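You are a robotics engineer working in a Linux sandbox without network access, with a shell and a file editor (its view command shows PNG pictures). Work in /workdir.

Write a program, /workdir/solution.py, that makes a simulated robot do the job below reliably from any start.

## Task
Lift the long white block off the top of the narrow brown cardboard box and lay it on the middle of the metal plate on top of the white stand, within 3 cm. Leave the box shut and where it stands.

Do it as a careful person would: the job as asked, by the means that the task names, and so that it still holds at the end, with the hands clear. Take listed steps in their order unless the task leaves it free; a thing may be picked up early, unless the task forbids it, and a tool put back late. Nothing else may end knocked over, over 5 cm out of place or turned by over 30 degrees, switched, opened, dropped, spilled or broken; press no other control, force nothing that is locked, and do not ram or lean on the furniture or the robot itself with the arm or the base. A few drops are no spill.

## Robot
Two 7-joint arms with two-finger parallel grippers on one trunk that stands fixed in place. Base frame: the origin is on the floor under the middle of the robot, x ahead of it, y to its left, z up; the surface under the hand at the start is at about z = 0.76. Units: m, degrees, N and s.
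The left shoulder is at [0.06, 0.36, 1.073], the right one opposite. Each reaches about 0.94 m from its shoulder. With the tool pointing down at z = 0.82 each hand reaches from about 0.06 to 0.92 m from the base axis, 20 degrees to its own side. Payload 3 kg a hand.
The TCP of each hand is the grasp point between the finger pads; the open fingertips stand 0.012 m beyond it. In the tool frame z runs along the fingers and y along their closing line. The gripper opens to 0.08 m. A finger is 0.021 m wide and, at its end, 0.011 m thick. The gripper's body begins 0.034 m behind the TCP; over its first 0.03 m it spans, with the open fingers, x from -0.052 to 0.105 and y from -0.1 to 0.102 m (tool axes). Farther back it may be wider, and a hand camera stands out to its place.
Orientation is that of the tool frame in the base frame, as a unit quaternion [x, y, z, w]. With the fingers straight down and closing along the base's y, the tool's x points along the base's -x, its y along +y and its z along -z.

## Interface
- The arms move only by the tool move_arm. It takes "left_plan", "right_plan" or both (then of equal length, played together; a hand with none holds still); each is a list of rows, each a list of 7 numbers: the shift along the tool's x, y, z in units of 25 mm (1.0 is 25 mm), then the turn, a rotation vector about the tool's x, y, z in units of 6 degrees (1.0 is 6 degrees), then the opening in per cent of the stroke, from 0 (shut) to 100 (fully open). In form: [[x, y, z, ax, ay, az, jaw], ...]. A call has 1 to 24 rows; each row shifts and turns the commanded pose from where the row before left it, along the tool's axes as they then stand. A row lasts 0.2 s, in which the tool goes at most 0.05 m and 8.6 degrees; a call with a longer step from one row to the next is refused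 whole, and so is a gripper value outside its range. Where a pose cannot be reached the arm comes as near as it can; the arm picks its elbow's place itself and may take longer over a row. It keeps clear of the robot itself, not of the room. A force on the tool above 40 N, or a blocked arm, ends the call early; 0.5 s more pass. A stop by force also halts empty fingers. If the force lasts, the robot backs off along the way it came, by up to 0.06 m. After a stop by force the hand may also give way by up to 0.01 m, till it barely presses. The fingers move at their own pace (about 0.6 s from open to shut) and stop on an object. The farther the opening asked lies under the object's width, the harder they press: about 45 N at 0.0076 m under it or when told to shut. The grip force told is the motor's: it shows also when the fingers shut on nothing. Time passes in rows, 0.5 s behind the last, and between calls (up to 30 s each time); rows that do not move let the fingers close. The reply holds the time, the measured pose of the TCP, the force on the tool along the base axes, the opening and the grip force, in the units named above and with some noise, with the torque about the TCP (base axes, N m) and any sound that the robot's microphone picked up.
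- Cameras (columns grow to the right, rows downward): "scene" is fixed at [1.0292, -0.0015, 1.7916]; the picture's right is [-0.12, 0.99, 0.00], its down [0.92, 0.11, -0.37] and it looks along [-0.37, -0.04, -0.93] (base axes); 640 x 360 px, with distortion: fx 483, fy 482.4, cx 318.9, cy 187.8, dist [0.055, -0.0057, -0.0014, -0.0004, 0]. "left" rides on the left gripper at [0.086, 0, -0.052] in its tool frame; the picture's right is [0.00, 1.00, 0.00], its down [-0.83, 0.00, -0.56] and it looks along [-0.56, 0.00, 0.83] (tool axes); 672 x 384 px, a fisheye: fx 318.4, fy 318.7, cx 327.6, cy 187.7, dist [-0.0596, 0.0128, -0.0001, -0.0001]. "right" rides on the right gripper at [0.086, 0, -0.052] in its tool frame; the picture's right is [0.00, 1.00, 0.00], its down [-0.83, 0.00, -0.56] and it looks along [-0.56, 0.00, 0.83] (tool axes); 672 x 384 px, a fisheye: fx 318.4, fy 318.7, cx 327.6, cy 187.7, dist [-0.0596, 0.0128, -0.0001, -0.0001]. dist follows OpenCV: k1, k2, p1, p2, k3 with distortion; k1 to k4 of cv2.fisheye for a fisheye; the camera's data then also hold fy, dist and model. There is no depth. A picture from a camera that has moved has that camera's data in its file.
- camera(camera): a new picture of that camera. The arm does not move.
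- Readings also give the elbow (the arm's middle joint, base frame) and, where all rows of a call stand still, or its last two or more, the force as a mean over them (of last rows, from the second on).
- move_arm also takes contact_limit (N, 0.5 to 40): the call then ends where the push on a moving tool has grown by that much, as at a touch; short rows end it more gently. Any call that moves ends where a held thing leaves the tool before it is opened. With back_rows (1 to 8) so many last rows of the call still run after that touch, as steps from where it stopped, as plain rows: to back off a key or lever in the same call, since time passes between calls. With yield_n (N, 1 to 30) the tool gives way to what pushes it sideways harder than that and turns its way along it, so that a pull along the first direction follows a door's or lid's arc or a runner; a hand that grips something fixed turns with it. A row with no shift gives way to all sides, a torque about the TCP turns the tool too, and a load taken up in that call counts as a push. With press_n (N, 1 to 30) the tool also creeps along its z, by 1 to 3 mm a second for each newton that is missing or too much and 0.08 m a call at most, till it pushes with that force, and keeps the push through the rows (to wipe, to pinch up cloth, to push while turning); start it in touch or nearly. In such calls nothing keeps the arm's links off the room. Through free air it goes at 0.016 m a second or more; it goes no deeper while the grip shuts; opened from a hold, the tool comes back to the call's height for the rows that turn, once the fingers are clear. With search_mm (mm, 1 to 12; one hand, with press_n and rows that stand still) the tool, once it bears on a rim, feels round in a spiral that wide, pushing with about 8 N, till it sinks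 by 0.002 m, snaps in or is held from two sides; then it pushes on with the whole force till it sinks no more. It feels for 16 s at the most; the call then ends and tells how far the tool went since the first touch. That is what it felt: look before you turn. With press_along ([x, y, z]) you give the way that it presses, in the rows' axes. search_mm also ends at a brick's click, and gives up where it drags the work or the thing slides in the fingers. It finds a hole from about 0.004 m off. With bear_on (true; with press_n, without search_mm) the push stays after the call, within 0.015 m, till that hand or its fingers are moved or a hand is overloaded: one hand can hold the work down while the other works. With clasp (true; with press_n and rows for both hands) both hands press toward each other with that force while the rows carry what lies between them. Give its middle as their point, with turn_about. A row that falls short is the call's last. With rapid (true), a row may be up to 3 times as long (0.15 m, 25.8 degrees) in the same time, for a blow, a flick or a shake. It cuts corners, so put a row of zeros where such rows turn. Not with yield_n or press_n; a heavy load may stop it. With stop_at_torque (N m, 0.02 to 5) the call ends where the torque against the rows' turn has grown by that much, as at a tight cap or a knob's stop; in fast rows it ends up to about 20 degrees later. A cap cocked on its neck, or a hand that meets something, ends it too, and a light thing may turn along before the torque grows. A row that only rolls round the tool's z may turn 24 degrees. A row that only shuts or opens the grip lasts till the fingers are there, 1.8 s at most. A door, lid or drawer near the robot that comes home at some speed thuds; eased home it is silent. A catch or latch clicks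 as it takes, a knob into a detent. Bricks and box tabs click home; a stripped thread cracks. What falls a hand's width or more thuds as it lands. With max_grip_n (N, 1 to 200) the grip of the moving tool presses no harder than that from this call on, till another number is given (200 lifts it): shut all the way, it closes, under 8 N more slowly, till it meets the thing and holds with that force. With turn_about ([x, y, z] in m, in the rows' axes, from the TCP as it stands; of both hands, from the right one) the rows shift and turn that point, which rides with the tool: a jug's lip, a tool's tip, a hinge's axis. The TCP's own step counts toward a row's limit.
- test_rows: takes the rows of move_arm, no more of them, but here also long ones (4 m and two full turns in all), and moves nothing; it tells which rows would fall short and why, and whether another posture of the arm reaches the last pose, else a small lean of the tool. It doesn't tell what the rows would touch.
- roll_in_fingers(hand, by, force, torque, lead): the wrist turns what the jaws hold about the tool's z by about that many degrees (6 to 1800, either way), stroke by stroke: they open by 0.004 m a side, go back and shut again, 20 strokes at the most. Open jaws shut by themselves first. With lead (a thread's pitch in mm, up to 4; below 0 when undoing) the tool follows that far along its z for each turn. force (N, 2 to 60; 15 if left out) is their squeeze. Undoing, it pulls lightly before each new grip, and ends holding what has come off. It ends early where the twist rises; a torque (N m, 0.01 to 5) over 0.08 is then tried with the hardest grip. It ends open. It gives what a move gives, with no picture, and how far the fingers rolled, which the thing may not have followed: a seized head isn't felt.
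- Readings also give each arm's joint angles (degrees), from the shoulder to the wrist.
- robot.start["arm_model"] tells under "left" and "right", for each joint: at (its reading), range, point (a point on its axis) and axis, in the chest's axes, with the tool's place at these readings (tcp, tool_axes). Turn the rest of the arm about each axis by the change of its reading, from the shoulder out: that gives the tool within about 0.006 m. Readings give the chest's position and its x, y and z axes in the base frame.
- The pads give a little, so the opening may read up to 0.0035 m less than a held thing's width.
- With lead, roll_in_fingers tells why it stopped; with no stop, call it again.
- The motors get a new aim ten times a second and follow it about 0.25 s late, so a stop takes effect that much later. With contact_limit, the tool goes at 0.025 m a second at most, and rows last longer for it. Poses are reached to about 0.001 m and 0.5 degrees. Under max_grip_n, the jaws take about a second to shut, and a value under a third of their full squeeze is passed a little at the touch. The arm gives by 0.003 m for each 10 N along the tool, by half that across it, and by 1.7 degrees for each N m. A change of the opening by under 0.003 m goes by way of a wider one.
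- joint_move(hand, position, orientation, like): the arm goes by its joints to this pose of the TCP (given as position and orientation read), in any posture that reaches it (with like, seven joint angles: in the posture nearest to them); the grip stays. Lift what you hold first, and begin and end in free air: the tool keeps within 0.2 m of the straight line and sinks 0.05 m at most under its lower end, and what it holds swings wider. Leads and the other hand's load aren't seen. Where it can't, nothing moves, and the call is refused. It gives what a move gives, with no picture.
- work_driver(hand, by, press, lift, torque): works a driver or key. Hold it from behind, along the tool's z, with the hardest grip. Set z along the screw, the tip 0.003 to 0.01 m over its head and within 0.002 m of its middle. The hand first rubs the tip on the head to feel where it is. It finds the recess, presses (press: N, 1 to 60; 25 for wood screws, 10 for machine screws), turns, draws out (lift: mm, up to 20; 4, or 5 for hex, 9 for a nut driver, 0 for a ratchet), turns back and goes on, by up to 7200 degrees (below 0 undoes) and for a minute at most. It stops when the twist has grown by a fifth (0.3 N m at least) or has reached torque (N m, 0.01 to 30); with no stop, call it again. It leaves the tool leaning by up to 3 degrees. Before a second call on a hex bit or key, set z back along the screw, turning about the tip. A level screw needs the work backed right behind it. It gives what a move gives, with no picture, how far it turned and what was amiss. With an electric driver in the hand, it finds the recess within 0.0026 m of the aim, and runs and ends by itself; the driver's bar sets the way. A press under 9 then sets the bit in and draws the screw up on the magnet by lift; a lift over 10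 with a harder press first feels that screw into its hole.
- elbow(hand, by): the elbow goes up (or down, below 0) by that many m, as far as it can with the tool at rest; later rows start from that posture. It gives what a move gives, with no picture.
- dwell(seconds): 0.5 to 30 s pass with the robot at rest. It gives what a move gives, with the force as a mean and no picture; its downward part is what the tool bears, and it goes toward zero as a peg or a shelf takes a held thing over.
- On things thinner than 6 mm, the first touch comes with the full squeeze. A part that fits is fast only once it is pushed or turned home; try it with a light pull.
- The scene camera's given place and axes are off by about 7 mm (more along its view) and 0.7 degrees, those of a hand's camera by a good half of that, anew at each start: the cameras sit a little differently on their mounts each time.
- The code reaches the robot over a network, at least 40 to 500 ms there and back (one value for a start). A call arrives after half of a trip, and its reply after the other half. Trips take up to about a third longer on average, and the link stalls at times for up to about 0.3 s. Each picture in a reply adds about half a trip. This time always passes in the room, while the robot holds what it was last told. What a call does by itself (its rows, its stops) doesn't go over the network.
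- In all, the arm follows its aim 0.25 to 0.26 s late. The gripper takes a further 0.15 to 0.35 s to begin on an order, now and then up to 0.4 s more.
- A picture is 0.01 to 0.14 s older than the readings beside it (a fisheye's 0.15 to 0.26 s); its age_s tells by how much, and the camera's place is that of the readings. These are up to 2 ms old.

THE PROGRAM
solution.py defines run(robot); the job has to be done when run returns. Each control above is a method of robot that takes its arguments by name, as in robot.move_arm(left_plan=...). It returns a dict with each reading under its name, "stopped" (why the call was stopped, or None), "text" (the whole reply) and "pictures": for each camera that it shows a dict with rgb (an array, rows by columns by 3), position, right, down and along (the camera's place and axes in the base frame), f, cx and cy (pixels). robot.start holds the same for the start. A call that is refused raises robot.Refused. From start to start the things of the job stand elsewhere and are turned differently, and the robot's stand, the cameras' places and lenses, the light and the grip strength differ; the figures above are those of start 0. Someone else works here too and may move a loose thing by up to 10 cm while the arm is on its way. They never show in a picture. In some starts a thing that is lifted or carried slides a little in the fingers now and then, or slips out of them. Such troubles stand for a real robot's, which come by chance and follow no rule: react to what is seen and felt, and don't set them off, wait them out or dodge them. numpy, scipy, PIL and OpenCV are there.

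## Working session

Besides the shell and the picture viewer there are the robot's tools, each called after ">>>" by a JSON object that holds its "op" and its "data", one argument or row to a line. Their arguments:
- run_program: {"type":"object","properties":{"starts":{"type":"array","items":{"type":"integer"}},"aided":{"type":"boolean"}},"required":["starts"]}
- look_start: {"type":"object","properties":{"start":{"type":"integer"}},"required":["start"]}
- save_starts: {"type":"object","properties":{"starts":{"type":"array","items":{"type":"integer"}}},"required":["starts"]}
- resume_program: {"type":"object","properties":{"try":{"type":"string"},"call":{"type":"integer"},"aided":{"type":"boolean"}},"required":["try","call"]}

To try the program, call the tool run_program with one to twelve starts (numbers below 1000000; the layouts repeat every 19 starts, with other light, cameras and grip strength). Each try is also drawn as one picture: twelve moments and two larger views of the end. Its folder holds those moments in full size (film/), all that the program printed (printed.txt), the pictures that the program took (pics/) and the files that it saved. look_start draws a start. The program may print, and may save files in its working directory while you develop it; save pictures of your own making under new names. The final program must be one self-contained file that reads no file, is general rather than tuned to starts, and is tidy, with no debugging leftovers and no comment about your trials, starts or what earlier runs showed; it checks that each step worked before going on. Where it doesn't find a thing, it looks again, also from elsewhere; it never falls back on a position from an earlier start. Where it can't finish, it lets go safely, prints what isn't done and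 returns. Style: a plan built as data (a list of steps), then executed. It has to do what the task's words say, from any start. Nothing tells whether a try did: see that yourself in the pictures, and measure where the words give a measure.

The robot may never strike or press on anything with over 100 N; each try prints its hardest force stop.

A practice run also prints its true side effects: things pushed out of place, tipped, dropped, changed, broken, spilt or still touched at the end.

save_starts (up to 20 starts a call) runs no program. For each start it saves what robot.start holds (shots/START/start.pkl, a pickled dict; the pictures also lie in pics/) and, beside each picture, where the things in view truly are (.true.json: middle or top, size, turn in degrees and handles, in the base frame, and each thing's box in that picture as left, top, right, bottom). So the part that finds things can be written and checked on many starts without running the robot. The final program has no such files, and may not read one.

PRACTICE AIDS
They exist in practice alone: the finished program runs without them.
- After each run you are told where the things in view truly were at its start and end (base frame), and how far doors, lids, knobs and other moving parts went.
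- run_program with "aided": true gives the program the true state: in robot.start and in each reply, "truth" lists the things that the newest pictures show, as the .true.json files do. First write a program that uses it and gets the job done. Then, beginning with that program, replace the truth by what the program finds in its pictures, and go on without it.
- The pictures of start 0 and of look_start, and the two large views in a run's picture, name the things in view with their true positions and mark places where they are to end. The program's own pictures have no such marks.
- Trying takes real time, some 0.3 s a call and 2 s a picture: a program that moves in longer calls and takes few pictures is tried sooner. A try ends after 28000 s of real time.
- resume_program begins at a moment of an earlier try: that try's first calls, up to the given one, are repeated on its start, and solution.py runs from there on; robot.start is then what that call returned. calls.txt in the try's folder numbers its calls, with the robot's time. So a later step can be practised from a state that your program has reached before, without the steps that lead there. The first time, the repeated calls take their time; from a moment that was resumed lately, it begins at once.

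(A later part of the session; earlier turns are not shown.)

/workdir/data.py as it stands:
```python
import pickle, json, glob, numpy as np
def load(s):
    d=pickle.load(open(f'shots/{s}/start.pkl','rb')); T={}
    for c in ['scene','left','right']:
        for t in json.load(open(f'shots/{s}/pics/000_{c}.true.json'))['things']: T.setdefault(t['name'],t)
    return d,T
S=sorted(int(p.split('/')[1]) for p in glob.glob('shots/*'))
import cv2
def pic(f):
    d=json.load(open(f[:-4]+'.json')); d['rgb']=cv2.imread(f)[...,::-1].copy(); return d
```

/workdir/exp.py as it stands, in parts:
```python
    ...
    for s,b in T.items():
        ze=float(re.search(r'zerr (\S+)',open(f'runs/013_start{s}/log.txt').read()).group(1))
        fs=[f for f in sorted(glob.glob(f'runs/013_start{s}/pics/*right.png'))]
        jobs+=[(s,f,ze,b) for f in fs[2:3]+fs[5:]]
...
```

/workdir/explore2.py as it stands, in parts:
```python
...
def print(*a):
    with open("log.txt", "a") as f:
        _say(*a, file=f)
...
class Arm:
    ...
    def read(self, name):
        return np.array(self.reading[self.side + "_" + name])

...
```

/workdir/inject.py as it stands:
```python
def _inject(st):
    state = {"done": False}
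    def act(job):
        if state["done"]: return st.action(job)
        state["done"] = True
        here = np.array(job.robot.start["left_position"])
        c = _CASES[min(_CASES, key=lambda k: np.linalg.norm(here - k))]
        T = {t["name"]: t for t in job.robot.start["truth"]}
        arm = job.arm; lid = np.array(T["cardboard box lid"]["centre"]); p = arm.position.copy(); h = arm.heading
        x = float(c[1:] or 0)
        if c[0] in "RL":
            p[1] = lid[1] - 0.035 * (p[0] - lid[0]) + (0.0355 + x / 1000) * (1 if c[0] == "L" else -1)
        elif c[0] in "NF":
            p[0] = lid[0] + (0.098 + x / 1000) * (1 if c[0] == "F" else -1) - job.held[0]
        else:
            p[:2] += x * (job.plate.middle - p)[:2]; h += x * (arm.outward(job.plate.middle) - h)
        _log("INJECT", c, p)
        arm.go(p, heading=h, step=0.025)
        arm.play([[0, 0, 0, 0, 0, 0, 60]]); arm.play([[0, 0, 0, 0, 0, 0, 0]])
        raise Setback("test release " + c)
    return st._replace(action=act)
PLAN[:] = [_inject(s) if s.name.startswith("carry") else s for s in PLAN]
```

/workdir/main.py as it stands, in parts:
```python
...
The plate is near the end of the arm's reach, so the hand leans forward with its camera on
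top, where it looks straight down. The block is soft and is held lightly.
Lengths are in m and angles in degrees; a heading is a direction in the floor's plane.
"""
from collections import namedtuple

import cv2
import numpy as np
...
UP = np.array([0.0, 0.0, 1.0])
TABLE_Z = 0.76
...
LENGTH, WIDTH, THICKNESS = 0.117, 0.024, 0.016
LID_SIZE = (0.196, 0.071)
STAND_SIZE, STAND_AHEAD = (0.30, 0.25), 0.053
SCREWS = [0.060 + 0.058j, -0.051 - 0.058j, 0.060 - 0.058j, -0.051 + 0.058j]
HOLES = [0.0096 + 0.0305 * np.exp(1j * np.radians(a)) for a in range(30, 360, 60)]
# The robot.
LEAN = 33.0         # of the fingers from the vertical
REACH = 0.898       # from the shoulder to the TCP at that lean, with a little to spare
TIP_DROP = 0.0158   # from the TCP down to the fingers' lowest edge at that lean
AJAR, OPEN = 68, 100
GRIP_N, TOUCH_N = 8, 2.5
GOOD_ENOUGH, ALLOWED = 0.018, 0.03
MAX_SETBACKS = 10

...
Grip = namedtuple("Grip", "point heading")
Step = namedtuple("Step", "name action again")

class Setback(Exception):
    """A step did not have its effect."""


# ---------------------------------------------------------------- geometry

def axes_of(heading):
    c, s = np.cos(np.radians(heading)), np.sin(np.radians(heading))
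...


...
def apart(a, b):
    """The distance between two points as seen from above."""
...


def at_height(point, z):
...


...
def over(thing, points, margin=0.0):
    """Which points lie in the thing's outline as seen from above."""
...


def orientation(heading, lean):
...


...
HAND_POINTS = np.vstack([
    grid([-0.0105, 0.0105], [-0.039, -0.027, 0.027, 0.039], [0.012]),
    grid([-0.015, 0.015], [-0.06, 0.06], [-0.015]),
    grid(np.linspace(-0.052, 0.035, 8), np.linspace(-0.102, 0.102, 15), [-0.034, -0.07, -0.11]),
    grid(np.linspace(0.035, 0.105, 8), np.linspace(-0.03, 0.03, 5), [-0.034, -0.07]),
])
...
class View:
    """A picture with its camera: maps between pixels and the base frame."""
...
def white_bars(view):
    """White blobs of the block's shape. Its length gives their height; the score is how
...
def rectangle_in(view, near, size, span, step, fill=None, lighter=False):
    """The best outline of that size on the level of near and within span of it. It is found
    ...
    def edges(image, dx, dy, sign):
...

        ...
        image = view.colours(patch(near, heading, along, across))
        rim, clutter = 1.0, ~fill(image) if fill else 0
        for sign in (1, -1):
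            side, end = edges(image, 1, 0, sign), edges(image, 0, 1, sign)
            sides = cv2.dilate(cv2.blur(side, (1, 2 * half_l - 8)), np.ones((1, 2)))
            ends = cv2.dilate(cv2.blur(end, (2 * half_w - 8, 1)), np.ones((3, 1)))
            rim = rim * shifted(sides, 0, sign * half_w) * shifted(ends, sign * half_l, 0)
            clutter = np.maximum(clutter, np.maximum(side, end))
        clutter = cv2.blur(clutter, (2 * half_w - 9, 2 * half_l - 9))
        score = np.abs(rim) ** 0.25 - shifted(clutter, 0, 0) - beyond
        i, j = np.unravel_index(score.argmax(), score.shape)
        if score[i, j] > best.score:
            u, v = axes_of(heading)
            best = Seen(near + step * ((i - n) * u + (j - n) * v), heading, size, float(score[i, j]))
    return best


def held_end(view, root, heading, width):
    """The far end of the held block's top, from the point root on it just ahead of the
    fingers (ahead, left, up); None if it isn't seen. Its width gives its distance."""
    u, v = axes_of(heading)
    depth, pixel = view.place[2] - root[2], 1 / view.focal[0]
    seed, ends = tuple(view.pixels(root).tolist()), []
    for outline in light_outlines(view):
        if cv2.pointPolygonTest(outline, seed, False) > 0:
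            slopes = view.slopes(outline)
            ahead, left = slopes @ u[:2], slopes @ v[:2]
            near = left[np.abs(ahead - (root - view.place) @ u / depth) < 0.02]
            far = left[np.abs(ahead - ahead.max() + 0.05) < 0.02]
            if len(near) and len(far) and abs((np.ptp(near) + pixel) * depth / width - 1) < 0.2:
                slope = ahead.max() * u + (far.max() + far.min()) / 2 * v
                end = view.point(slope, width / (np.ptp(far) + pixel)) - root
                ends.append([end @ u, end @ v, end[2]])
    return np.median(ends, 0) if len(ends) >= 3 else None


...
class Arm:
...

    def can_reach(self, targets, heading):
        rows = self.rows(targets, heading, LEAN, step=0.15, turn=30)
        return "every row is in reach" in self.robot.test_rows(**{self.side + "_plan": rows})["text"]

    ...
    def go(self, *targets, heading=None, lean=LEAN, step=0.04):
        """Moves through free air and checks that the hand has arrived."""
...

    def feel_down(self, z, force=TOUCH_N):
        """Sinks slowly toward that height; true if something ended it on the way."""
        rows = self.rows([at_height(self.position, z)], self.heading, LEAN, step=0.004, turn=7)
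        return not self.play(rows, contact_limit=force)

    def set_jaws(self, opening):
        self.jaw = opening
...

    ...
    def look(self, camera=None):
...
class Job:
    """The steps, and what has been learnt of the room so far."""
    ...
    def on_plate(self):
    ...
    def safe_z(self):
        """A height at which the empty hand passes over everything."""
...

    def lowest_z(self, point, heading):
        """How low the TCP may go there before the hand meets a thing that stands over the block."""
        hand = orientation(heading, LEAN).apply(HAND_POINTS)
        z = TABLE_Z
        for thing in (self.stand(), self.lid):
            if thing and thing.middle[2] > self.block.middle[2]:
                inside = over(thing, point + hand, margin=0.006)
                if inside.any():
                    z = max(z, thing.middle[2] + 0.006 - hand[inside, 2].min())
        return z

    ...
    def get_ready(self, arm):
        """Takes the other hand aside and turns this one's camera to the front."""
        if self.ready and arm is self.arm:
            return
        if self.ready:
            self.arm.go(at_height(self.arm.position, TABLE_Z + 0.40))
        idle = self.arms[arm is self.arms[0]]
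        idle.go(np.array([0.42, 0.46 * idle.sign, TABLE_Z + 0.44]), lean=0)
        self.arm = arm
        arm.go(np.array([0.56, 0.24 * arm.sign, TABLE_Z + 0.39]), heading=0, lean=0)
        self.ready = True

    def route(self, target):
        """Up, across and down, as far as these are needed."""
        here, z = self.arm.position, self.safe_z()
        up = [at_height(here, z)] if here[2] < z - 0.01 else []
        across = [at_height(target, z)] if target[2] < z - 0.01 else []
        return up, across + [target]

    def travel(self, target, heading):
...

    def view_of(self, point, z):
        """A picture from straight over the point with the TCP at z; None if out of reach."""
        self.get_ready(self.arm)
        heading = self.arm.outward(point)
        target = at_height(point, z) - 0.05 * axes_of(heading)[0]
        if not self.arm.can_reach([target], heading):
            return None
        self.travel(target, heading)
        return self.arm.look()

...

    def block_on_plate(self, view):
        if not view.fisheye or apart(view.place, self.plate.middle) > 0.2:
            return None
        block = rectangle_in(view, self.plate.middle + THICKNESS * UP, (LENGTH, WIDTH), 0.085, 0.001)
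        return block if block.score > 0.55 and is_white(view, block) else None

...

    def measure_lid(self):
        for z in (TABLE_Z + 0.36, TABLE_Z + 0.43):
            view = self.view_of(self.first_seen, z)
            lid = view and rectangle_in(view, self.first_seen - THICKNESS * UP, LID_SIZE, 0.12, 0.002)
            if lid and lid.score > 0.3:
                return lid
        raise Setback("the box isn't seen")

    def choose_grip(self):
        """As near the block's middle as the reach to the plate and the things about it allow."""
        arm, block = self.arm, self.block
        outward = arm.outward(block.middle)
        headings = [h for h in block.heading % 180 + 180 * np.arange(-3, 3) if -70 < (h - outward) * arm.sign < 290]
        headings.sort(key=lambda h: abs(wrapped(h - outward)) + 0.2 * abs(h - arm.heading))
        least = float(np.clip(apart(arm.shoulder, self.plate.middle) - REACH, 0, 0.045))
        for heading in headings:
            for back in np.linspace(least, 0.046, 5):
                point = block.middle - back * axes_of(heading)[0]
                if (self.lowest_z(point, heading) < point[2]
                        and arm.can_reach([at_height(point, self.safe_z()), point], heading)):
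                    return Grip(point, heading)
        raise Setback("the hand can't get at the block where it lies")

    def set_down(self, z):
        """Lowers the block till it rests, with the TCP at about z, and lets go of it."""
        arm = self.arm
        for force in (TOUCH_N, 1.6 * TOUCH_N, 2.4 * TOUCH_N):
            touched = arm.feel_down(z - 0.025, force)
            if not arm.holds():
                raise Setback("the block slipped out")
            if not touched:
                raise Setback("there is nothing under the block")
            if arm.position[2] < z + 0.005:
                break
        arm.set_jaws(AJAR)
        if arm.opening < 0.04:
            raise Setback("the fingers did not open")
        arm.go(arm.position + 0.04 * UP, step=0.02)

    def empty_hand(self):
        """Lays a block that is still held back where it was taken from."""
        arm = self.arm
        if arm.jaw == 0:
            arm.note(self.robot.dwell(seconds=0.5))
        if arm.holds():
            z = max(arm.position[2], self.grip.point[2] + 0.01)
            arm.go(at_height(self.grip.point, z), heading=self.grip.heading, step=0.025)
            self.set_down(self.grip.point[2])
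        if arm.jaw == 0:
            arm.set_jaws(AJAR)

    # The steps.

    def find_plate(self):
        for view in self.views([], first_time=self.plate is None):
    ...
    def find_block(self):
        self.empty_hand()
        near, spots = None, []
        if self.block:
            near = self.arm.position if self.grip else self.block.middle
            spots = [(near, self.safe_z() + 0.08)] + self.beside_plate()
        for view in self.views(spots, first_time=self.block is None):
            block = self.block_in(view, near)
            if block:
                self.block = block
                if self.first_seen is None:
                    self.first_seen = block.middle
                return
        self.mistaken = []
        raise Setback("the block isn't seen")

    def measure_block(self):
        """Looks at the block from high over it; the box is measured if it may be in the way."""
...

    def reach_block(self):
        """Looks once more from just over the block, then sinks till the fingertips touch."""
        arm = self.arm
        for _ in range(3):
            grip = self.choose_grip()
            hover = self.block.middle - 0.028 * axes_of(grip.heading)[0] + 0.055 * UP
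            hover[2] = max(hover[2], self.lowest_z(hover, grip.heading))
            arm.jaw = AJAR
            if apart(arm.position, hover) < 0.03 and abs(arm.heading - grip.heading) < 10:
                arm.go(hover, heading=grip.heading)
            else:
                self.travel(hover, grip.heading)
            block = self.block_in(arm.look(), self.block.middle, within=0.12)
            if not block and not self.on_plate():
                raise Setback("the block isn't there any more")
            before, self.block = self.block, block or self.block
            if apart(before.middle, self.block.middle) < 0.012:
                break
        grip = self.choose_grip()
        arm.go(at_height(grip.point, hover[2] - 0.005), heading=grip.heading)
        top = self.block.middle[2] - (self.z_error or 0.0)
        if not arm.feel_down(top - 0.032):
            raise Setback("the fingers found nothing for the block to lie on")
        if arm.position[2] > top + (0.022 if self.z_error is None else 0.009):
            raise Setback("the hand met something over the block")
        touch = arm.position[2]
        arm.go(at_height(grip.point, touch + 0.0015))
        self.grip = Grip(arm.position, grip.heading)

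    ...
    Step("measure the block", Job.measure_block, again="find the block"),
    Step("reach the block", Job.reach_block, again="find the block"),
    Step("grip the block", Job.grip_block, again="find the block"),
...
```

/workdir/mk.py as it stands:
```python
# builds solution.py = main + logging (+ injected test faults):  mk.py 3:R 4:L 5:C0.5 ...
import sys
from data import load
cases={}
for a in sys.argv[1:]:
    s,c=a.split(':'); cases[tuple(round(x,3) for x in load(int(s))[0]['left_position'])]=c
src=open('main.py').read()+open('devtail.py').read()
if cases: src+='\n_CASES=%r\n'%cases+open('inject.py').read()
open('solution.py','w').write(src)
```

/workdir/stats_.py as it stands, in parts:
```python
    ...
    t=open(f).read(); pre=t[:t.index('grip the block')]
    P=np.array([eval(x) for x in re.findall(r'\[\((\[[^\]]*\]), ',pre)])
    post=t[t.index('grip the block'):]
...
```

```bash
cd /workdir && python3 - <<'EOF'
s=open('main.py').read()
def rep(a,b,n=1):
    global s
    assert s.count(a)>=1,a
    s=s.replace(a,b) if n==0 else s.replace(a,b,n)
def between(a,b,new):
    global s
    i=s.index(a); j=s.index(b,i); s=s[:i]+new+s[j:]
rep('''top, where it looks straight down. The block is soft and is held lightly.
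''','''top, where it looks straight down. The block is soft and is held lightly; only its top face
is white. If it slips out, it is looked for and picked up again from where it has landed.
''')
rep('''from collections import namedtuple
''','''from collections import namedtuple
from itertools import product
''')
rep('''LID_SIZE = (0.196, 0.071)
''','''LID_SIZE = (0.196, 0.071)
BOARD_THICKNESS = 0.017
''')
rep('''LEAN = 33.0         # of the fingers from the vertical
''','''LEAN = 33.0         # of the fingers from the vertical
STEEP = 50.0        # the lean with which the fingertips get to the foot of a wall
''')
rep('''def held_end(''','''def block_on(view, surfaces, span, step, **looks):
    """The best outline of the block lying flat or on its side, near one of those points."""
    ways = product(surfaces, [(WIDTH, THICKNESS), (THICKNESS, WIDTH)])
    return max((rectangle_in(view, surface + height * UP, (LENGTH, width), span, step, **looks)
                for surface, (width, height) in ways), key=lambda bar: bar.score)


def held_end(''')
rep('''    def can_reach(self, targets, heading):
        rows = self.rows(targets, heading, LEAN, step=0.15, turn=30)''','''    def can_reach(self, targets, heading, lean=LEAN):
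        rows = self.rows(targets, heading, lean, step=0.15, turn=30)''')
rep('''    def feel_down(self, z, force=TOUCH_N):''','''    def rise(self, z):
        if self.position[2] < z - 0.01:
            self.go(at_height(self.position, z), lean=self.lean)

    def feel_down(self, z, force=TOUCH_N):''')
rep("self.heading, LEAN, step=0.004, turn=7)","self.heading, self.lean, step=0.004, turn=7)")
rep('''    def lowest_z(self, point, heading):''','''    def lowest_z(self, point, heading, lean=LEAN):''')
rep("hand = orientation(heading, LEAN).apply(HAND_POINTS)","hand = orientation(heading, lean).apply(HAND_POINTS)")
rep('''            self.arm.go(at_height(self.arm.position, TABLE_Z + 0.40))
''','''            self.arm.rise(TABLE_Z + 0.40)
''')
rep('''np.array([0.42, 0.46 * idle.sign, TABLE_Z + 0.44]), lean=0)''','''np.array([0.42, 0.46 * idle.sign, TABLE_Z + 0.44]), heading=0 if self.ready else None, lean=0)''')
between('    def route(self, target):','    def view_of(','''    def travel(self, target, heading, lean=LEAN):
        """Up, across and down, as far as these are needed."""
        z = self.safe_z()
        self.arm.rise(z)
        across = [at_height(target, z)] if target[2] < z - 0.01 else []
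        self.arm.go(*across, target, heading=heading, lean=lean)

''')
between('    def block_on_plate(','    def measure_lid(','''    def white_block(self, view, near, within):
        """The likeliest white bar, leaving out the stand's own white edges."""
        stand, bars = self.stand(), []
        for bar in white_bars(view):
            ray = bar.middle - view.place
            at_top = view.place + ray * (stand.middle[2] - view.place[2]) / ray[2]
            if near is None:
                likely = bar.middle[2] > TABLE_Z + 0.05 and bar.score >= 3
            else:
                likely = apart(bar.middle, near) < within and not self.ruled_out(bar)
            if likely and not over(stand, np.array([bar.middle, at_top]), margin=0.005).any():
                bars.append(bar)
        return max(bars, key=lambda bar: bar.score, default=None)

    def block_on_plate(self, view):
        if apart(view.place, self.plate.middle) > 0.2:
            return None
        front = self.plate.middle - 0.04 * axes_of(self.plate.heading)[0]
        block = block_on(view, [front], 0.09, 0.001, fill=colourless)
        return block if block.score > 0.55 else None

    def overturned_block(self, view):
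        """The block with a dark face up: it is darker than the box, but lighter than the
        table and the board."""
        block = block_on(view, [self.first_seen - THICKNESS * UP], 0.12, 0.002, fill=dark_grey)
        if block.score > 0.7:
            return block
        table = at_height(view.place, TABLE_Z + (self.z_error or 0.0))
        block = block_on(view, [table, table + BOARD_THICKNESS * UP], 0.2, 0.002, fill=dark_grey, lighter=True)
        return block if block.score > 0.32 and not self.ruled_out(block) else None

    def ruled_out(self, block):
        return any(apart(block.middle, place) < 0.03 for place in self.mistaken)

    def block_in(self, view, near, within):
        block = self.white_block(view, near, within)
        if not block and self.grip and view.fisheye:
            block = self.block_on_plate(view) or self.overturned_block(view)
        return block

''')
rep('''                    return Grip(point, heading)
        raise Setback("the hand can't get at the block where it lies")
''','''                    return Grip(point, heading)
        raise OutOfReach("the hand can't get at the block where it lies")

    def choose_tow(self, side, goal):
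        """Where the shut fingertips can press on the block's half that is nearer to the goal."""
        block, lid = self.block, self.lid
        along = axes_of(block.heading)[0]
        along *= np.sign(along @ (goal - block.middle))
        for heading, out, ahead in product((lid.heading - 90 * side, lid.heading), (0, 0.008), (0.03, 0.048)):
            point = block.middle + ahead * along - (0.002 + out) * axes_of(heading)[0] + (TIP_DROP - 0.003) * UP
            path = [at_height(point, self.safe_z()), point, at_height(goal, point[2])]
            if self.lowest_z(point, heading, STEEP) < point[2] and self.arm.can_reach(path, heading, STEEP):
                return Grip(point, heading)
        raise Setback("not even the fingertips can get at the block")

    def tow_block(self):
        """Draws the block along under the fingertips, to beside the near end of the box."""
        lid, carrier = self.lid, self.arm
        u, v = axes_of(lid.heading)
        side = 1 if (self.block.middle - lid.middle) @ v > 0 else -1
        goal = lid.middle - (LID_SIZE[0] / 2 + 0.05) * u + side * (LID_SIZE[1] / 2 + 0.055) * v
        self.get_ready(next(arm for arm in self.arms if arm.sign == side))
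        arm, tow = self.arm, self.choose_tow(side, goal)
        z = tow.point[2] - (self.z_error or 0.0)
        arm.set_jaws(0)
        self.travel(at_height(tow.point, self.lid.middle[2] + 0.04), tow.heading, STEEP)
        if not arm.feel_down(z - 0.02) or arm.position[2] > z + 0.025:
            raise Setback("the fingertips did not land on the block")
        arm.go(at_height(goal, arm.position[2]), lean=STEEP, step=0.01)
        arm.rise(self.safe_z())
        arm.set_jaws(AJAR)
        self.get_ready(carrier)
        self.block = self.block._replace(middle=at_height(goal + 0.03 * u, self.block.middle[2]))
''')
rep('''class Setback(Exception):
    """A step did not have its effect."""
''','''class Setback(Exception):
    """A step did not have its effect."""


class OutOfReach(Setback):
    """There is no way to grip the block where it lies."""
''')
rep("block = self.block_in(view, near)\n","block = self.block_in(view, near, within=0.35)\n")
rep('''    def reach_block(self):''','''    def free_block(self):
        """A block that has landed too near the box or the stand is first drawn clear."""
        try:
            self.choose_grip()
        except OutOfReach:
            if not self.lid:
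                raise
            self.tow_block()
            self.measure_block()

    def reach_block(self):''')
rep('''            block = self.block_in(arm.look(), self.block.middle, within=0.12)
            if not block and not self.on_plate():
''','''            block = self.block_in(arm.look(), self.block.middle, within=0.12)
            if not block and not self.grip:
''')
rep('''    Step("reach the block"''','''    Step("make room to grip it", Job.free_block, again="choose an arm"),
    Step("reach the block"''')
open('main.py','w').write(s)
EOF
python3 mk.py 10:R2 4:R6 2:L2 14:L6 3:C0.3 16:C0.5 && sed -i 's/^MAX_SETBACKS = 10/MAX_SETBACKS = 3/' solution.py && python3 -c "import solution" && wc -l main.py
```

```text
798 main.py
```

>>> {"op": "run_program", "data": {
  "starts": [10,2,14,3,16],
  "aided": true
}}

```text
start 10: the program crashed; ended at 45 s after 30 calls; force stops 0; side effects: white block was dropped, not set down; picture: runs/014_start10/film.png
truly, at the start (base frame, m): white block middle [0.671, -0.014, 0.883]; mounting plate top [0.9, -0.19, 0.928], turned -90.0 degrees; cardboard box lid middle [0.661, 0.005, 0.874], turned to -0.0 degrees (shut 0.0, open 150.0); cardboard box middle [0.657, 0.005, 0.816], turned -93.0 degrees; usb lead middle [0.666, 0.154, 0.764]; data plug middle [0.612, 0.306, 0.764], turned 30.0 degrees; flat usb plug middle [0.516, 0.306, 0.764], turned -5.0 degrees; data lead middle [0.767, 0.093, 0.766]; jog button middle [0.68, 0.42, 0.803], slid to -0.0 (shut 0.0, open 0.003); red stop knob middle [0.742, 0.42, 0.819], slid to 0.0 (shut 0.0, open 0.007); jog pendant middle [0.71, 0.42, 0.78], turned -90.0 degrees
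truly, at the end (base frame, m): white block middle [0.671, -0.051, 0.785]; mounting plate top [0.9, -0.19, 0.928], turned -90.0 degrees; cardboard box lid middle [0.661, 0.005, 0.874], turned to -0.0 degrees (shut 0.0, open 150.0); cardboard box middle [0.657, 0.005, 0.816], turned -93.0 degrees; yellow sticky flag middle [0.599, -0.219, 0.779], turned 178.0 degrees; yellow sticky flag middle [0.535, -0.202, 0.777], turned 85.0 degrees; black board middle [0.634, -0.226, 0.768], turned -92.0 degrees; data lead middle [0.767, 0.093, 0.766]; control box power switch middle [0.802, -0.236, 0.796], turned to 9.0 degrees (shut -9.0, open 9.0); usb lead middle [0.666, 0.154, 0.764]; control box middle [0.88, -0.198, 0.798], turned -90.0 degrees; white stand middle [0.958, -0.195, 0.844], turned -90.0 degrees; supply lead middle [0.918, 0.049, 0.767]
truly, parts that move: cardboard box lid turns from 0 (shut) to 150 (open) degrees: -0 at the start, -0 to -0 on the way, -0 at the end; jog button slides from 0 (shut) to 3 (open) mm: -0 at the start, -0 to -0 on the way, -0 at the end; red stop knob slides from 0 (shut) to 7 (open) mm: 0 at the start, 0 to 0 on the way, 0 at the end; control box power switch turns from -9 (shut) to 9 (open) degrees: 9 at the start, 9 to 9 on the way, 9 at the end; self test button slides from 0 (shut) to 2 (open) mm: -0 at the start, -0 to -0 on the way, -0 at the end; clear button slides from 0 (shut) to 2 (open) mm: -0 at the start, -0 to -0 on the way, -0 at the end; home button slides from 0 (shut) to 2 (open) mm: -0 at the start, -0 to -0 on the way, -0 at the end
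Could not carry the block: test release R2.
Traceback (most recent call last):
  File "solution.py", line 832, in run
    def run(robot): _run(_Spy(robot))
                    ~~~~^^^^^^^^^^^^^
  File "solution.py", line 788, in run
    step.action(job)
    ~~~~~~~~~~~^^^^^
  File "solution.py", line 823, in act
    try: st.action(job)
         ~~~~~~~~~^^^^^
  File "solution.py", line 627, in find_block
    block = self.block_in(view, near, within=0.35)
  File "solution.py", line 512, in block_in
    block = self.block_on_plate(view) or self.overturned_block(view)
                                         ~~~~~~~~~~~~~~~~~~~~~^^^^^^
  File "solution.py", line 499, in overturned_block
    block = block_on(view, [self.first_seen - THICKNESS * UP], 0.12, 0.002, fill=dark_grey)
  File "solution.py", line 275, in block_on
    return max((rectangle_in(view, surface + height * UP, (LENGTH, width), span, step, **looks)
  File "solution.py", line 275, in <genexpr>
    return max((rectangle_in(view, surface + height * UP, (LENGTH, width), span, step, **looks)
                ~~~~~~~~~~~~^^^^^^^^^^^^^^^^^^^^^^^^^^^^^^^^^^^^^^^^^^^^^^^^^^^^^^^^^^^^^^^^^^^
  File "solution.py", line 260, in rectangle_in
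    ends = cv2.dilate(cv2.blur(end, (2 * half_w - 8, 1)), np.ones((3, 1)))
                      ~~~~~~~~^^^^^^^^^^^^^^^^^^^^^^^^^^
cv2.error: OpenCV(4.12.0) /io/opencv/modules/imgproc/src/filter.dispatch.cpp:145: error: (-215:Assertion failed) 0 <= anchor.x && anchor.x < ksize.width && 0 <= anchor.y && anchor.y < ksize.height in function 'init'

start 2: the program crashed; ended at 43 s after 30 calls; force stops 0; side effects: white block was dropped, not set down; picture: runs/014_start2/film.png
truly, at the start (base frame, m): white block middle [0.618, 0.079, 0.883]; mounting plate top [0.9, -0.14, 0.928], turned -90.0 degrees; cardboard box lid middle [0.661, 0.055, 0.874], turned to -0.0 degrees (shut 0.0, open 150.0); flat usb plug middle [0.516, 0.356, 0.764], turned -5.0 degrees; cardboard box middle [0.657, 0.055, 0.816], turned -93.0 degrees; usb lead middle [0.666, 0.204, 0.764]; data plug middle [0.612, 0.356, 0.764], turned 30.0 degrees; yellow sticky flag middle [0.599, -0.169, 0.779], turned 178.0 degrees; yellow sticky flag middle [0.535, -0.152, 0.777], turned 85.0 degrees
truly, at the end (base frame, m): white block middle [0.621, 0.128, 0.768]; mounting plate top [0.9, -0.14, 0.928], turned -90.0 degrees; cardboard box lid middle [0.661, 0.055, 0.874], turned to -0.0 degrees (shut 0.0, open 150.0); cardboard box middle [0.657, 0.055, 0.816], turned -93.0 degrees; usb lead middle [0.666, 0.204, 0.764]; yellow sticky flag middle [0.535, -0.152, 0.777], turned 85.0 degrees; data lead middle [0.767, 0.143, 0.766]; yellow sticky flag middle [0.599, -0.169, 0.779], turned 178.0 degrees; black board middle [0.634, -0.176, 0.768], turned -92.0 degrees; data plug middle [0.612, 0.356, 0.764], turned 30.0 degrees; flat usb plug middle [0.516, 0.356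, 0.764], turned -5.0 degrees; control box power switch middle [0.802, -0.186, 0.796], turned to 9.0 degrees (shut -9.0, open 9.0)
truly, parts that move: cardboard box lid turns from 0 (shut) to 150 (open) degrees: -0 at the start, -0 to -0 on the way, -0 at the end; self test button slides from 0 (shut) to 2 (open) mm: -0 at the start, -0 to -0 on the way, -0 at the end; home button slides from 0 (shut) to 2 (open) mm: -0 at the start, -0 to -0 on the way, -0 at the end; clear button slides from 0 (shut) to 2 (open) mm: -0 at the start, -0 to -0 on the way, -0 at the end; control box power switch turns from -9 (shut) to 9 (open) degrees: 9 at the start, 9 to 9 on the way, 9 at the end
Could not carry the block: test release L2.
Traceback (most recent call last):
  File "solution.py", line 832, in run
    def run(robot): _run(_Spy(robot))
                    ~~~~^^^^^^^^^^^^^
  File "solution.py", line 788, in run
    step.action(job)
    ~~~~~~~~~~~^^^^^
  File "solution.py", line 823, in act
    try: st.action(job)
         ~~~~~~~~~^^^^^
  File "solution.py", line 627, in find_block
    block = self.block_in(view, near, within=0.35)
  File "solution.py", line 512, in block_in
    block = self.block_on_plate(view) or self.overturned_block(view)
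                                         ~~~~~~~~~~~~~~~~~~~~~^^^^^^
  File "solution.py", line 499, in overturned_block
    block = block_on(view, [self.first_seen - THICKNESS * UP], 0.12, 0.002, fill=dark_grey)
  File "solution.py", line 275, in block_on
    return max((rectangle_in(view, surface + height * UP, (LENGTH, width), span, step, **looks)
  File "solution.py", line 275, in <genexpr>
    return max((rectangle_in(view, surface + height * UP, (LENGTH, width), span, step, **looks)
                ~~~~~~~~~~~~^^^^^^^^^^^^^^^^^^^^^^^^^^^^^^^^^^^^^^^^^^^^^^^^^^^^^^^^^^^^^^^^^^^
  File "solution.py", line 260, in rectangle_in
    ends = cv2.dilate(cv2.blur(end, (2 * half_w - 8, 1)), np.ones((3, 1)))
                      ~~~~~~~~^^^^^^^^^^^^^^^^^^^^^^^^^^
cv2.error: OpenCV(4.12.0) /io/opencv/modules/imgproc/src/filter.dispatch.cpp:145: error: (-215:Assertion failed) 0 <= anchor.x && anchor.x < ksize.width && 0 <= anchor.y && anchor.y < ksize.height in function 'init'

start 14: the program crashed; ended at 91 s after 59 calls; force stops 0; side effects: white block was dropped, not set down; picture: runs/014_start14/film.png
truly, at the start (base frame, m): white block middle [0.662, 0.08, 0.883]; mounting plate top [0.95, -0.14, 0.928], turned -90.0 degrees; yellow sticky flag middle [0.585, -0.152, 0.777], turned 85.0 degrees; yellow sticky flag middle [0.649, -0.169, 0.779], turned 178.0 degrees; cardboard box lid middle [0.711, 0.055, 0.874], turned to -0.0 degrees (shut 0.0, open 150.0); black board middle [0.684, -0.176, 0.768], turned -92.0 degrees; yellow sticky flag middle [0.624, -0.418, 0.76], turned 138.0 degrees; flat usb plug middle [0.566, 0.356, 0.764], turned -5.0 degrees
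truly, at the end (base frame, m): white block middle [0.674, 0.148, 0.771]; mounting plate top [0.95, -0.14, 0.928], turned -90.0 degrees; white stand middle [1.008, -0.145, 0.844], turned -90.0 degrees; control box middle [0.93, -0.148, 0.798], turned -90.0 degrees; cardboard box lid middle [0.711, 0.055, 0.874], turned to -0.0 degrees (shut 0.0, open 150.0); black board middle [0.684, -0.176, 0.768], turned -92.0 degrees; yellow sticky flag middle [0.649, -0.169, 0.779], turned 178.0 degrees; pink relay middle [0.961, -0.366, 0.792], turned -72.0 degrees; cardboard box middle [0.707, 0.055, 0.816], turned -93.0 degrees; grey link plate middle [1.03, -0.356, 0.823], turned -109.0 degrees; servo lead middle [1.0, -0.381, 0.815]; servo lead middle [0.995, -0.383, 0.812]; servo plug middle [0.971, -0.403, 0.815], turned -84.0 degrees; black servo middle [1.005, -0.348, 0.781], turned -84.0 degrees; yellow sticky flag middle [0.585, -0.152, 0.777], turned 85.0 degrees; black heat sink middle [0.971, -0.399, 0.788], turned -84.0 degrees
truly, parts that move: cardboard box lid turns from 0 (shut) to 150 (open) degrees: -0 at the start, -0 to -0 on the way, -0 at the end; self test button slides from 0 (shut) to 2 (open) mm: -0 at the start, -0 to -0 on the way, -0 at the end; home button slides from 0 (shut) to 2 (open) mm: -0 at the start, -0 to -0 on the way, -0 at the end; clear button slides from 0 (shut) to 2 (open) mm: -0 at the start, -0 to -0 on the way, -0 at the end; control box power switch turns from -9 (shut) to 9 (open) degrees: 9 at the start, 9 to 9 on the way, 9 at the end; jog button slides from 0 (shut) to 3 (open) mm: -0 at the start, -0 to -0 on the way, -0 at the end; red stop knob slides from 0 (shut) to 7 (open) mm: 0 at the start, 0 to 0 on the way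, 0 at the end
Could not carry the block: test release L6.
Could not make room to grip it: the fingertips did not land on the block.
Traceback (most recent call last):
  File "solution.py", line 832, in run
    def run(robot): _run(_Spy(robot))
                    ~~~~^^^^^^^^^^^^^
  File "solution.py", line 788, in run
    step.action(job)
    ~~~~~~~~~~~^^^^^
  File "solution.py", line 823, in act
    try: st.action(job)
         ~~~~~~~~~^^^^^
  File "solution.py", line 627, in find_block
    block = self.block_in(view, near, within=0.35)
  File "solution.py", line 512, in block_in
    block = self.block_on_plate(view) or self.overturned_block(view)
                                         ~~~~~~~~~~~~~~~~~~~~~^^^^^^
  File "solution.py", line 499, in overturned_block
    block = block_on(view, [self.first_seen - THICKNESS * UP], 0.12, 0.002, fill=dark_grey)
  File "solution.py", line 275, in block_on
    return max((rectangle_in(view, surface + height * UP, (LENGTH, width), span, step, **looks)
  File "solution.py", line 275, in <genexpr>
    return max((rectangle_in(view, surface + height * UP, (LENGTH, width), span, step, **looks)
                ~~~~~~~~~~~~^^^^^^^^^^^^^^^^^^^^^^^^^^^^^^^^^^^^^^^^^^^^^^^^^^^^^^^^^^^^^^^^^^^
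  File "solution.py", line 260, in rectangle_in
    ends = cv2.dilate(cv2.blur(end, (2 * half_w - 8, 1)), np.ones((3, 1)))
                      ~~~~~~~~^^^^^^^^^^^^^^^^^^^^^^^^^^
cv2.error: OpenCV(4.12.0) /io/opencv/modules/imgproc/src/filter.dispatch.cpp:145: error: (-215:Assertion failed) 0 <= anchor.x && anchor.x < ksize.width && 0 <= anchor.y && anchor.y < ksize.height in function 'init'

start 3: the program ran to its end; ended at 66 s after 63 calls; force stops 0; side effects: white block was dropped, not set down; picture: runs/014_start3/film.png
truly, at the start (base frame, m): white block middle [0.711, 0.048, 0.883]; mounting plate top [0.95, -0.14, 0.928], turned -90.0 degrees; yellow sticky flag middle [0.649, -0.169, 0.779], turned 178.0 degrees; cardboard box lid middle [0.711, 0.054, 0.874], turned to -0.0 degrees (shut 0.0, open 150.0); yellow sticky flag middle [0.585, -0.152, 0.777], turned 85.0 degrees; black board middle [0.684, -0.177, 0.768], turned -92.0 degrees; yellow sticky flag middle [0.624, -0.418, 0.76], turned 138.0 degrees; small screwdriver middle [0.663, -0.494, 0.767], turned -53.0 degrees; flat usb plug middle [0.566, 0.356, 0.764], turned -5.0 degrees; driver bit middle [0.729, -0.499, 0.763], turned -88.0 degrees
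truly, at the end (base frame, m): white block middle [0.788, -0.005, 0.785]; mounting plate top [0.95, -0.14, 0.928], turned -90.0 degrees; yellow sticky flag middle [0.649, -0.169, 0.779], turned 178.0 degrees; yellow sticky flag middle [0.585, -0.152, 0.777], turned 85.0 degrees; black board middle [0.684, -0.177, 0.768], turned -92.0 degrees; cardboard box lid middle [0.711, 0.054, 0.874], turned to -0.0 degrees (shut 0.0, open 150.0); control box power switch middle [0.852, -0.187, 0.796], turned to 9.0 degrees (shut -9.0, open 9.0); yellow sticky flag middle [0.624, -0.418, 0.76], turned 138.0 degrees
truly, parts that move: cardboard box lid turns from 0 (shut) to 150 (open) degrees: -0 at the start, -0 to -0 on the way, -0 at the end; self test button slides from 0 (shut) to 2 (open) mm: -0 at the start, -0 to -0 on the way, -0 at the end; home button slides from 0 (shut) to 2 (open) mm: -0 at the start, -0 to -0 on the way, -0 at the end; clear button slides from 0 (shut) to 2 (open) mm: -0 at the start, -0 to -0 on the way, -0 at the end; control box power switch turns from -9 (shut) to 9 (open) degrees: 9 at the start, 9 to 9 on the way, 9 at the end
Could not carry the block: test release C0.3.
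Could not make room to grip it: not even the fingertips can get at the block.
Could not make room to grip it: not even the fingertips can get at the block.
Could not make room to grip it: not even the fingertips can get at the block.
Not done: make room to grip it, reach the block, grip the block, lift the block, carry the block, lay the block on the plate, check where it lies, withdraw.

start 16: the program crashed; ended at 49 s after 30 calls; force stops 0; side effects: white block was dropped, not set down; picture: runs/014_start16/film.png
truly, at the start (base frame, m): white block middle [0.712, 0.093, 0.883]; mounting plate top [0.9, -0.09, 0.928], turned -90.0 degrees; cardboard box lid middle [0.661, 0.105, 0.874], turned to -0.0 degrees (shut 0.0, open 150.0); cardboard box middle [0.657, 0.105, 0.816], turned -93.0 degrees; usb lead middle [0.666, 0.254, 0.764]; data lead middle [0.767, 0.192, 0.766]; yellow sticky flag middle [0.599, -0.119, 0.779], turned 178.0 degrees; data plug middle [0.612, 0.405, 0.764], turned 30.0 degrees; black board middle [0.634, -0.127, 0.768], turned -92.0 degrees; flat usb plug middle [0.516, 0.406, 0.764], turned -5.0 degrees; yellow sticky flag middle [0.535, -0.102, 0.777], turned 85.0 degrees; yellow sticky flag middle [0.574, -0.368, 0.76], turned 138.0 degrees
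truly, at the end (base frame, m): white block middle [0.693, -0.039, 0.785]; mounting plate top [0.9, -0.09, 0.928], turned -90.0 degrees; cardboard box lid middle [0.661, 0.105, 0.874], turned to -0.0 degrees (shut 0.0, open 150.0); white stand middle [0.958, -0.095, 0.844], turned -90.0 degrees; control box middle [0.88, -0.098, 0.798], turned -90.0 degrees; cardboard box middle [0.657, 0.105, 0.816], turned -93.0 degrees; black board middle [0.634, -0.127, 0.768], turned -92.0 degrees; yellow sticky flag middle [0.599, -0.119, 0.779], turned 178.0 degrees; data lead middle [0.767, 0.192, 0.766]; yellow sticky flag middle [0.535, -0.102, 0.777], turned 85.0 degrees; supply lead middle [0.918, 0.149, 0.767]; pendant lead middle [0.915, 0.219, 0.766]; usb lead middle [0.666, 0.254, 0.764]; pink relay middle [0.911, -0.316, 0.792], turned -72.0 degrees; square usb plug middle [0.924, 0.228, 0.766], turned -114.0 degrees; grey link plate middle [0.98, -0.307, 0.823], turned -109.0 degrees
truly, parts that move: cardboard box lid turns from 0 (shut) to 150 (open) degrees: -0 at the start, -0 to -0 on the way, -0 at the end; control box power switch turns from -9 (shut) to 9 (open) degrees: 9 at the start, 9 to 9 on the way, 9 at the end; self test button slides from 0 (shut) to 2 (open) mm: -0 at the start, -0 to -0 on the way, -0 at the end; home button slides from 0 (shut) to 2 (open) mm: -0 at the start, -0 to -0 on the way, -0 at the end; clear button slides from 0 (shut) to 2 (open) mm: -0 at the start, -0 to -0 on the way, -0 at the end
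Could not carry the block: test release C0.5.
Traceback (most recent call last):
  File "solution.py", line 832, in run
    def run(robot): _run(_Spy(robot))
                    ~~~~^^^^^^^^^^^^^
  File "solution.py", line 788, in run
    step.action(job)
    ~~~~~~~~~~~^^^^^
  File "solution.py", line 823, in act
    try: st.action(job)
         ~~~~~~~~~^^^^^
  File "solution.py", line 627, in find_block
    block = self.block_in(view, near, within=0.35)
  File "solution.py", line 512, in block_in
    block = self.block_on_plate(view) or self.overturned_block(view)
                                         ~~~~~~~~~~~~~~~~~~~~~^^^^^^
  File "solution.py", line 499, in overturned_block
    block = block_on(view, [self.first_seen - THICKNESS * UP], 0.12, 0.002, fill=dark_grey)
  File "solution.py", line 275, in block_on
    return max((rectangle_in(view, surface + height * UP, (LENGTH, width), span, step, **looks)
  File "solution.py", line 275, in <genexpr>
    return max((rectangle_in(view, surface + height * UP, (LENGTH, width), span, step, **looks)
                ~~~~~~~~~~~~^^^^^^^^^^^^^^^^^^^^^^^^^^^^^^^^^^^^^^^^^^^^^^^^^^^^^^^^^^^^^^^^^^^
  File "solution.py", line 260, in rectangle_in
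    ends = cv2.dilate(cv2.blur(end, (2 * half_w - 8, 1)), np.ones((3, 1)))
                      ~~~~~~~~^^^^^^^^^^^^^^^^^^^^^^^^^^
cv2.error: OpenCV(4.12.0) /io/opencv/modules/imgproc/src/filter.dispatch.cpp:145: error: (-215:Assertion failed) 0 <= anchor.x && anchor.x < ksize.width && 0 <= anchor.y && anchor.y < ksize.height in function 'init'
```

```bash
cd /workdir && sed -i 's/(2 \* half_w - 8, 1))/(max(2 * half_w - 8, 4), 1))/; s/(2 \* half_w - 9, 2 \* half_l - 9))/(max(2 * half_w - 9, 3), 2 * half_l - 9))/' main.py && sed -n '/^measure the block/,$p' runs/014_start14/log.txt | awk '/INJECT/{f=1} f' | sed -n '11,36p' | cut -c1-250; echo; awk '/INJECT/{f=1} f' runs/014_start3/log.txt | sed -n '12,24p' | cut -c1-300
```

```text
   camera {'camera': 'right'} [([0.662, 0.151, 0.771], 0.781)]
  -> Seen(middle=array([0.6588, 0.1466, 0.7879]), heading=172.70067596435547, size=(0.117, 0.02576124413040445), score=21) 
measure the block
   mv 45.1 r [0.6212, 0.1135, 1.0175] 0.0539 0.0  [([0.662, 0.151, 0.771], 0.781)]
   camera {'camera': 'right'} [([0.662, 0.151, 0.771], 0.781)]
   mv 47.2 r [0.6171, 0.0482, 1.1182] 0.0539 0.2  [([0.662, 0.151, 0.771], 0.781)]
   camera {'camera': 'right'} [([0.662, 0.151, 0.771], 0.781)]
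  -> Seen(middle=array([0.6577, 0.1478, 0.7841]), heading=173.2073974609375, size=(0.117, 0.024449035134461), score=21) Seen(middle=array([0.7008, 0.0535, 0.877 ]), heading=-3.0, size=(0.196, 0.071), score=0.6025471091270447)
make room to grip it
   mv 49.6 r [0.6162, 0.0474, 1.162] 0.0539 0.1  [([0.662, 0.151, 0.771], 0.781)]
   mv 53.1 r [0.4212, -0.4591, 1.2012] 0.0539 0.1  [([0.662, 0.151, 0.771], 0.781)]
   mv 58.5 l [0.5494, 0.2572, 1.1534] 0.0799 0.0  [([0.662, 0.151, 0.771], 0.781)]
   mv 59.6 l [0.5598, 0.2399, 1.1488] 0.0799 0.0  [([0.662, 0.151, 0.771], 0.781)]
   test left hand would fall short: row 5, 6, 7, 8 (row 5: joint 2, 7 at its end (1 is at the shoulder); short by 0.022 m and 13.0 degrees; another posture of the arm reaches the last pose)
   test left hand would fall short: row 5, 6, 7, 8 (row 5: joint 2, 7 at its end (1 is at the shoulder); short by 0.02 m and 13.0 degrees; another posture of the arm reaches the last pose)
   test left hand would fall short: row 5, 6, 7, 8 (row 5: joint 2, 7 at its end (1 is at the shoulder); short by 0.023 m and 14.0 degrees; another posture of the arm reaches the last pose)
   test left hand would fall short: row 5, 6, 7, 8 (row 5: joint 2, 7 at its end (1 is at the shoulder); short by 0.02 m and 13.0 degrees; another posture of the arm reaches the last pose)
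   mv 66.3 l [0.5596, 0.24, 1.149] 0.0 6.7  [([0.662, 0.151, 0.771], 0.781)]
   mv 69.3 l [0.6022, 0.1512, 0.9178] 0.0 6.7  [([0.662, 0.151, 0.771], 0.781)]
   mv 74.8 l [0.6006, 0.1536, 0.8244] 0.0 6.3  [([0.662, 0.151, 0.771], 0.781)]
   mv 77.9 l [0.5999, 0.1532, 0.777] 0.0 6.2  [([0.674, 0.151, 0.774], 0.788)]
  !! Setback('the fingertips did not land on the block')
choose an arm
   mv 80.6 l [0.6037, 0.1549, 1.16] 0.0 6.7  [([0.674, 0.148, 0.771], 0.781)]
   mv 83.1 l [0.4167, 0.4582, 1.198] 0.0 6.8  [([0.674, 0.148, 0.771], 0.781)]
   mv 85.2 r [0.5576, -0.2379, 1.1471] 0.0539 0.0  [([0.674, 0.148, 0.771], 0.781)]

  -> Seen(middle=array([0.7904, 0.0021, 0.8018]), heading=2.5900137424468994, size=(0.117, 0.02417075371611769), score=10) 
measure the block
   mv 42.1 r [0.7475, -0.0214, 1.0147] 0.054 0.1  [([0.788, -0.005, 0.785], 0.793)]
   camera {'camera': 'right'} [([0.788, -0.005, 0.785], 0.793)]
   mv 44.6 r [0.6698, 0.0286, 1.1189] 0.054 0.0  [([0.788, -0.005, 0.785], 0.793)]
   camera {'camera': 'right'} [([0.788, -0.005, 0.785], 0.793)]
  -> Seen(middle=array([0.7909, 0.0004, 0.7998]), heading=2.484588861465454, size=(0.117, 0.024309506416675706), score=11) Seen(middle=array([0.709 , 0.0614, 0.8809]), heading=-3.0, size=(0.196, 0.071), score=0.6103655099868774)
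make room to grip it
   test right hand would fall short: row 3, 4, 5, 6, 7 (row 3: joint 2, 7 at its end (1 is at the shoulder); short by 0.019 m and 7.0 degrees; another posture of the arm reaches the last pose)
   test right hand would fall short: row 3, 4, 5, 6, 7 (row 3: joint 2, 7 at its end (1 is at the shoulder); short by 0.019 m and 8.0 degrees; another posture of the arm reaches the last pose)
  !! Setback('not even the fingertips can get at the block')
choose an arm
measure the plate
```

```bash
cd /workdir && cat > t14.py <<'EOF'
import main as X, re, sys, time
from data import *
from multiprocessing import Pool
cv2.setNumThreads(1)
def one(a):
    f,ze,b,lid=a; v=X.View(pic(f))
    r1=X.block_on(v,[lid+[0,0,ze]],0.12,0.002,fill=X.dark_grey)
    t=X.at_height(v.place,X.TABLE_Z+ze)
    r=X.block_on(v,[t,t+0.017*X.UP],0.2,0.002,fill=X.dark_grey,lighter=True)
    return '%s lid%.2f %s%.2f w%d z%.3f (%d)'%(f[5:-10].replace('/pics/',' ').replace('start',''),r1.score,'+' if X.apart(r.middle,b)<0.02 else '-',r.score,r.size[1]*1000,r.middle[2]-ze,X.apart(v.place,b)*100)
jobs=[]
for d in sys.argv[1:]:
    t=open(d+'/log.txt').read(); s=int(d.split('start')[1])
    ze=float(re.search(r'zerr (\S+)',t).group(1)); b=np.array(eval(re.findall(r'\[\((\[[^\]]*\]), ',t[t.index('INJECT'):])[3]))
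    lid=np.array(load(s)[1]['cardboard box lid']['centre'])
    fs=sorted(glob.glob(d+'/pics/*right.png')); jobs+=[(f,ze,b,lid) for f in fs[2:3]+fs[5:9]]
t=time.time()
with Pool(2) as p:
    for r in p.imap(one,jobs): print(r)
print((time.time()-t)/len(jobs)*2)
EOF
python3 t14.py runs/013_start{10,2,16,4,14,3} runs/014_start{10,2,16}
```

```text
013_10 011 lid0.38 -0.20 w24 z0.776 (4)
013_10 034 lid0.37 +0.62 w24 z0.793 (2)
013_10 038 lid-0.17 -0.26 w16 z0.801 (33)
013_10 042 lid0.41 +0.56 w24 z0.793 (15)
013_10 046 lid0.39 +0.60 w24 z0.793 (7)
013_2 011 lid0.33 -0.21 w24 z0.776 (5)
013_2 034 lid0.37 -0.21 w24 z0.776 (2)
013_2 038 lid-0.25 -0.40 w16 z0.784 (47)
013_2 042 lid0.36 -0.21 w24 z0.793 (24)
013_2 046 lid0.33 -0.21 w24 z0.776 (12)
013_16 011 lid0.34 -0.18 w24 z0.793 (14)
013_16 036 lid0.33 +0.65 w24 z0.793 (12)
013_16 040 lid-0.13 -0.17 w16 z0.784 (27)
013_16 044 lid0.39 +0.69 w24 z0.793 (14)
013_16 048 lid0.33 +0.66 w24 z0.793 (9)
013_4 011 lid0.28 -0.23 w24 z0.776 (7)
013_4 034 lid0.40 -0.22 w16 z0.784 (1)
013_4 038 lid0.41 -0.24 w24 z0.776 (7)
013_14 011 lid0.40 -0.14 w24 z0.793 (6)
013_14 034 lid0.50 -0.22 w16 z0.801 (1)
013_14 038 lid0.37 -0.24 w24 z0.776 (7)
013_3 011 lid0.33 -0.18 w24 z0.776 (10)
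013_3 034 lid0.30 -0.18 w24 z0.776 (2)
013_3 037 lid0.38 -0.22 w24 z0.793 (0)
013_3 041 lid0.37 -0.23 w24 z0.776 (9)
014_10 011 lid0.39 -0.20 w24 z0.776 (3)
014_10 035 lid0.33 +0.51 w24 z0.793 (1)
014_2 011 lid0.32 -0.23 w24 z0.776 (6)
014_2 035 lid0.39 +0.28 w24 z0.776 (3)
014_16 011 lid0.33 -0.21 w24 z0.776 (13)
014_16 036 lid0.35 +0.68 w24 z0.793 (11)
5.305726128239786
```

```bash
cd /workdir && cat > scan.py <<'EOF'

def run(robot):
    job = Job(robot); out = open("scan.txt", "w")
    R, L = job.arms
    job.get_ready(R)
    def scan(arm, pts, hs):
        for p in pts:
            for lean in (-15, 35, 50):
                row = ""
                for h in hs:
                    p = np.array(p); goal = np.array([p[0] - 0.17, p[1] + 0.04 * arm.sign, p[2]])
                    row += "+" if arm.can_reach([at_height(p, 1.01), p, goal], h, lean) else "."
                print(arm.side, p, lean, row, file=out, flush=True)
    hs = [-300, -285, -273, -260, -245, -93, 45, 60, 75, 87]
    print(hs, file=out)
    scan(R, [(0.6, -0.06, 0.805), (0.7, -0.06, 0.805), (0.75, 0.0, 0.805), (0.6, 0.14, 0.805), (0.7, 0.14, 0.805)], hs)
    job.get_ready(L)
    scan(L, [(0.6, 0.07, 0.79), (0.75, 0.12, 0.79), (0.6, 0.27, 0.79), (0.7, 0.27, 0.79)], [-h - 6 for h in hs])
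    R.go(np.array([0.5, -0.15, 1.1]), heading=0, lean=0)
    L.go(np.array([0.47, 0.16, 1.12]), heading=-20, lean=0)
    L.go(np.array([0.47, 0.16, 1.12]), heading=-70, lean=0)
    L.go(np.array([0.47, 0.16, 1.12]), heading=-70, lean=0)
    robot.camera(camera="scene")
    # the left camera looks back along -x of the tool: point that at the right hand
    L.go(np.array([0.5, 0.15, 1.13]), heading=90, lean=-45)
    robot.camera(camera="left")
    print(R.position, R.turned.as_quat(), file=out, flush=True)
EOF
python3 - <<'EOF'
s=open('/workdir/scan.py').read()
s=s.replace('''    L.go(np.array([0.47, 0.16, 1.12]), heading=-20, lean=0)
    L.go(np.array([0.47, 0.16, 1.12]), heading=-70, lean=0)
    L.go(np.array([0.47, 0.16, 1.12]), heading=-70, lean=0)
    robot.camera(camera="scene")
''','')
open('/workdir/scan.py','w').write(s)
EOF
cat main.py scan.py > solution.py
```

```text
(no output)
```

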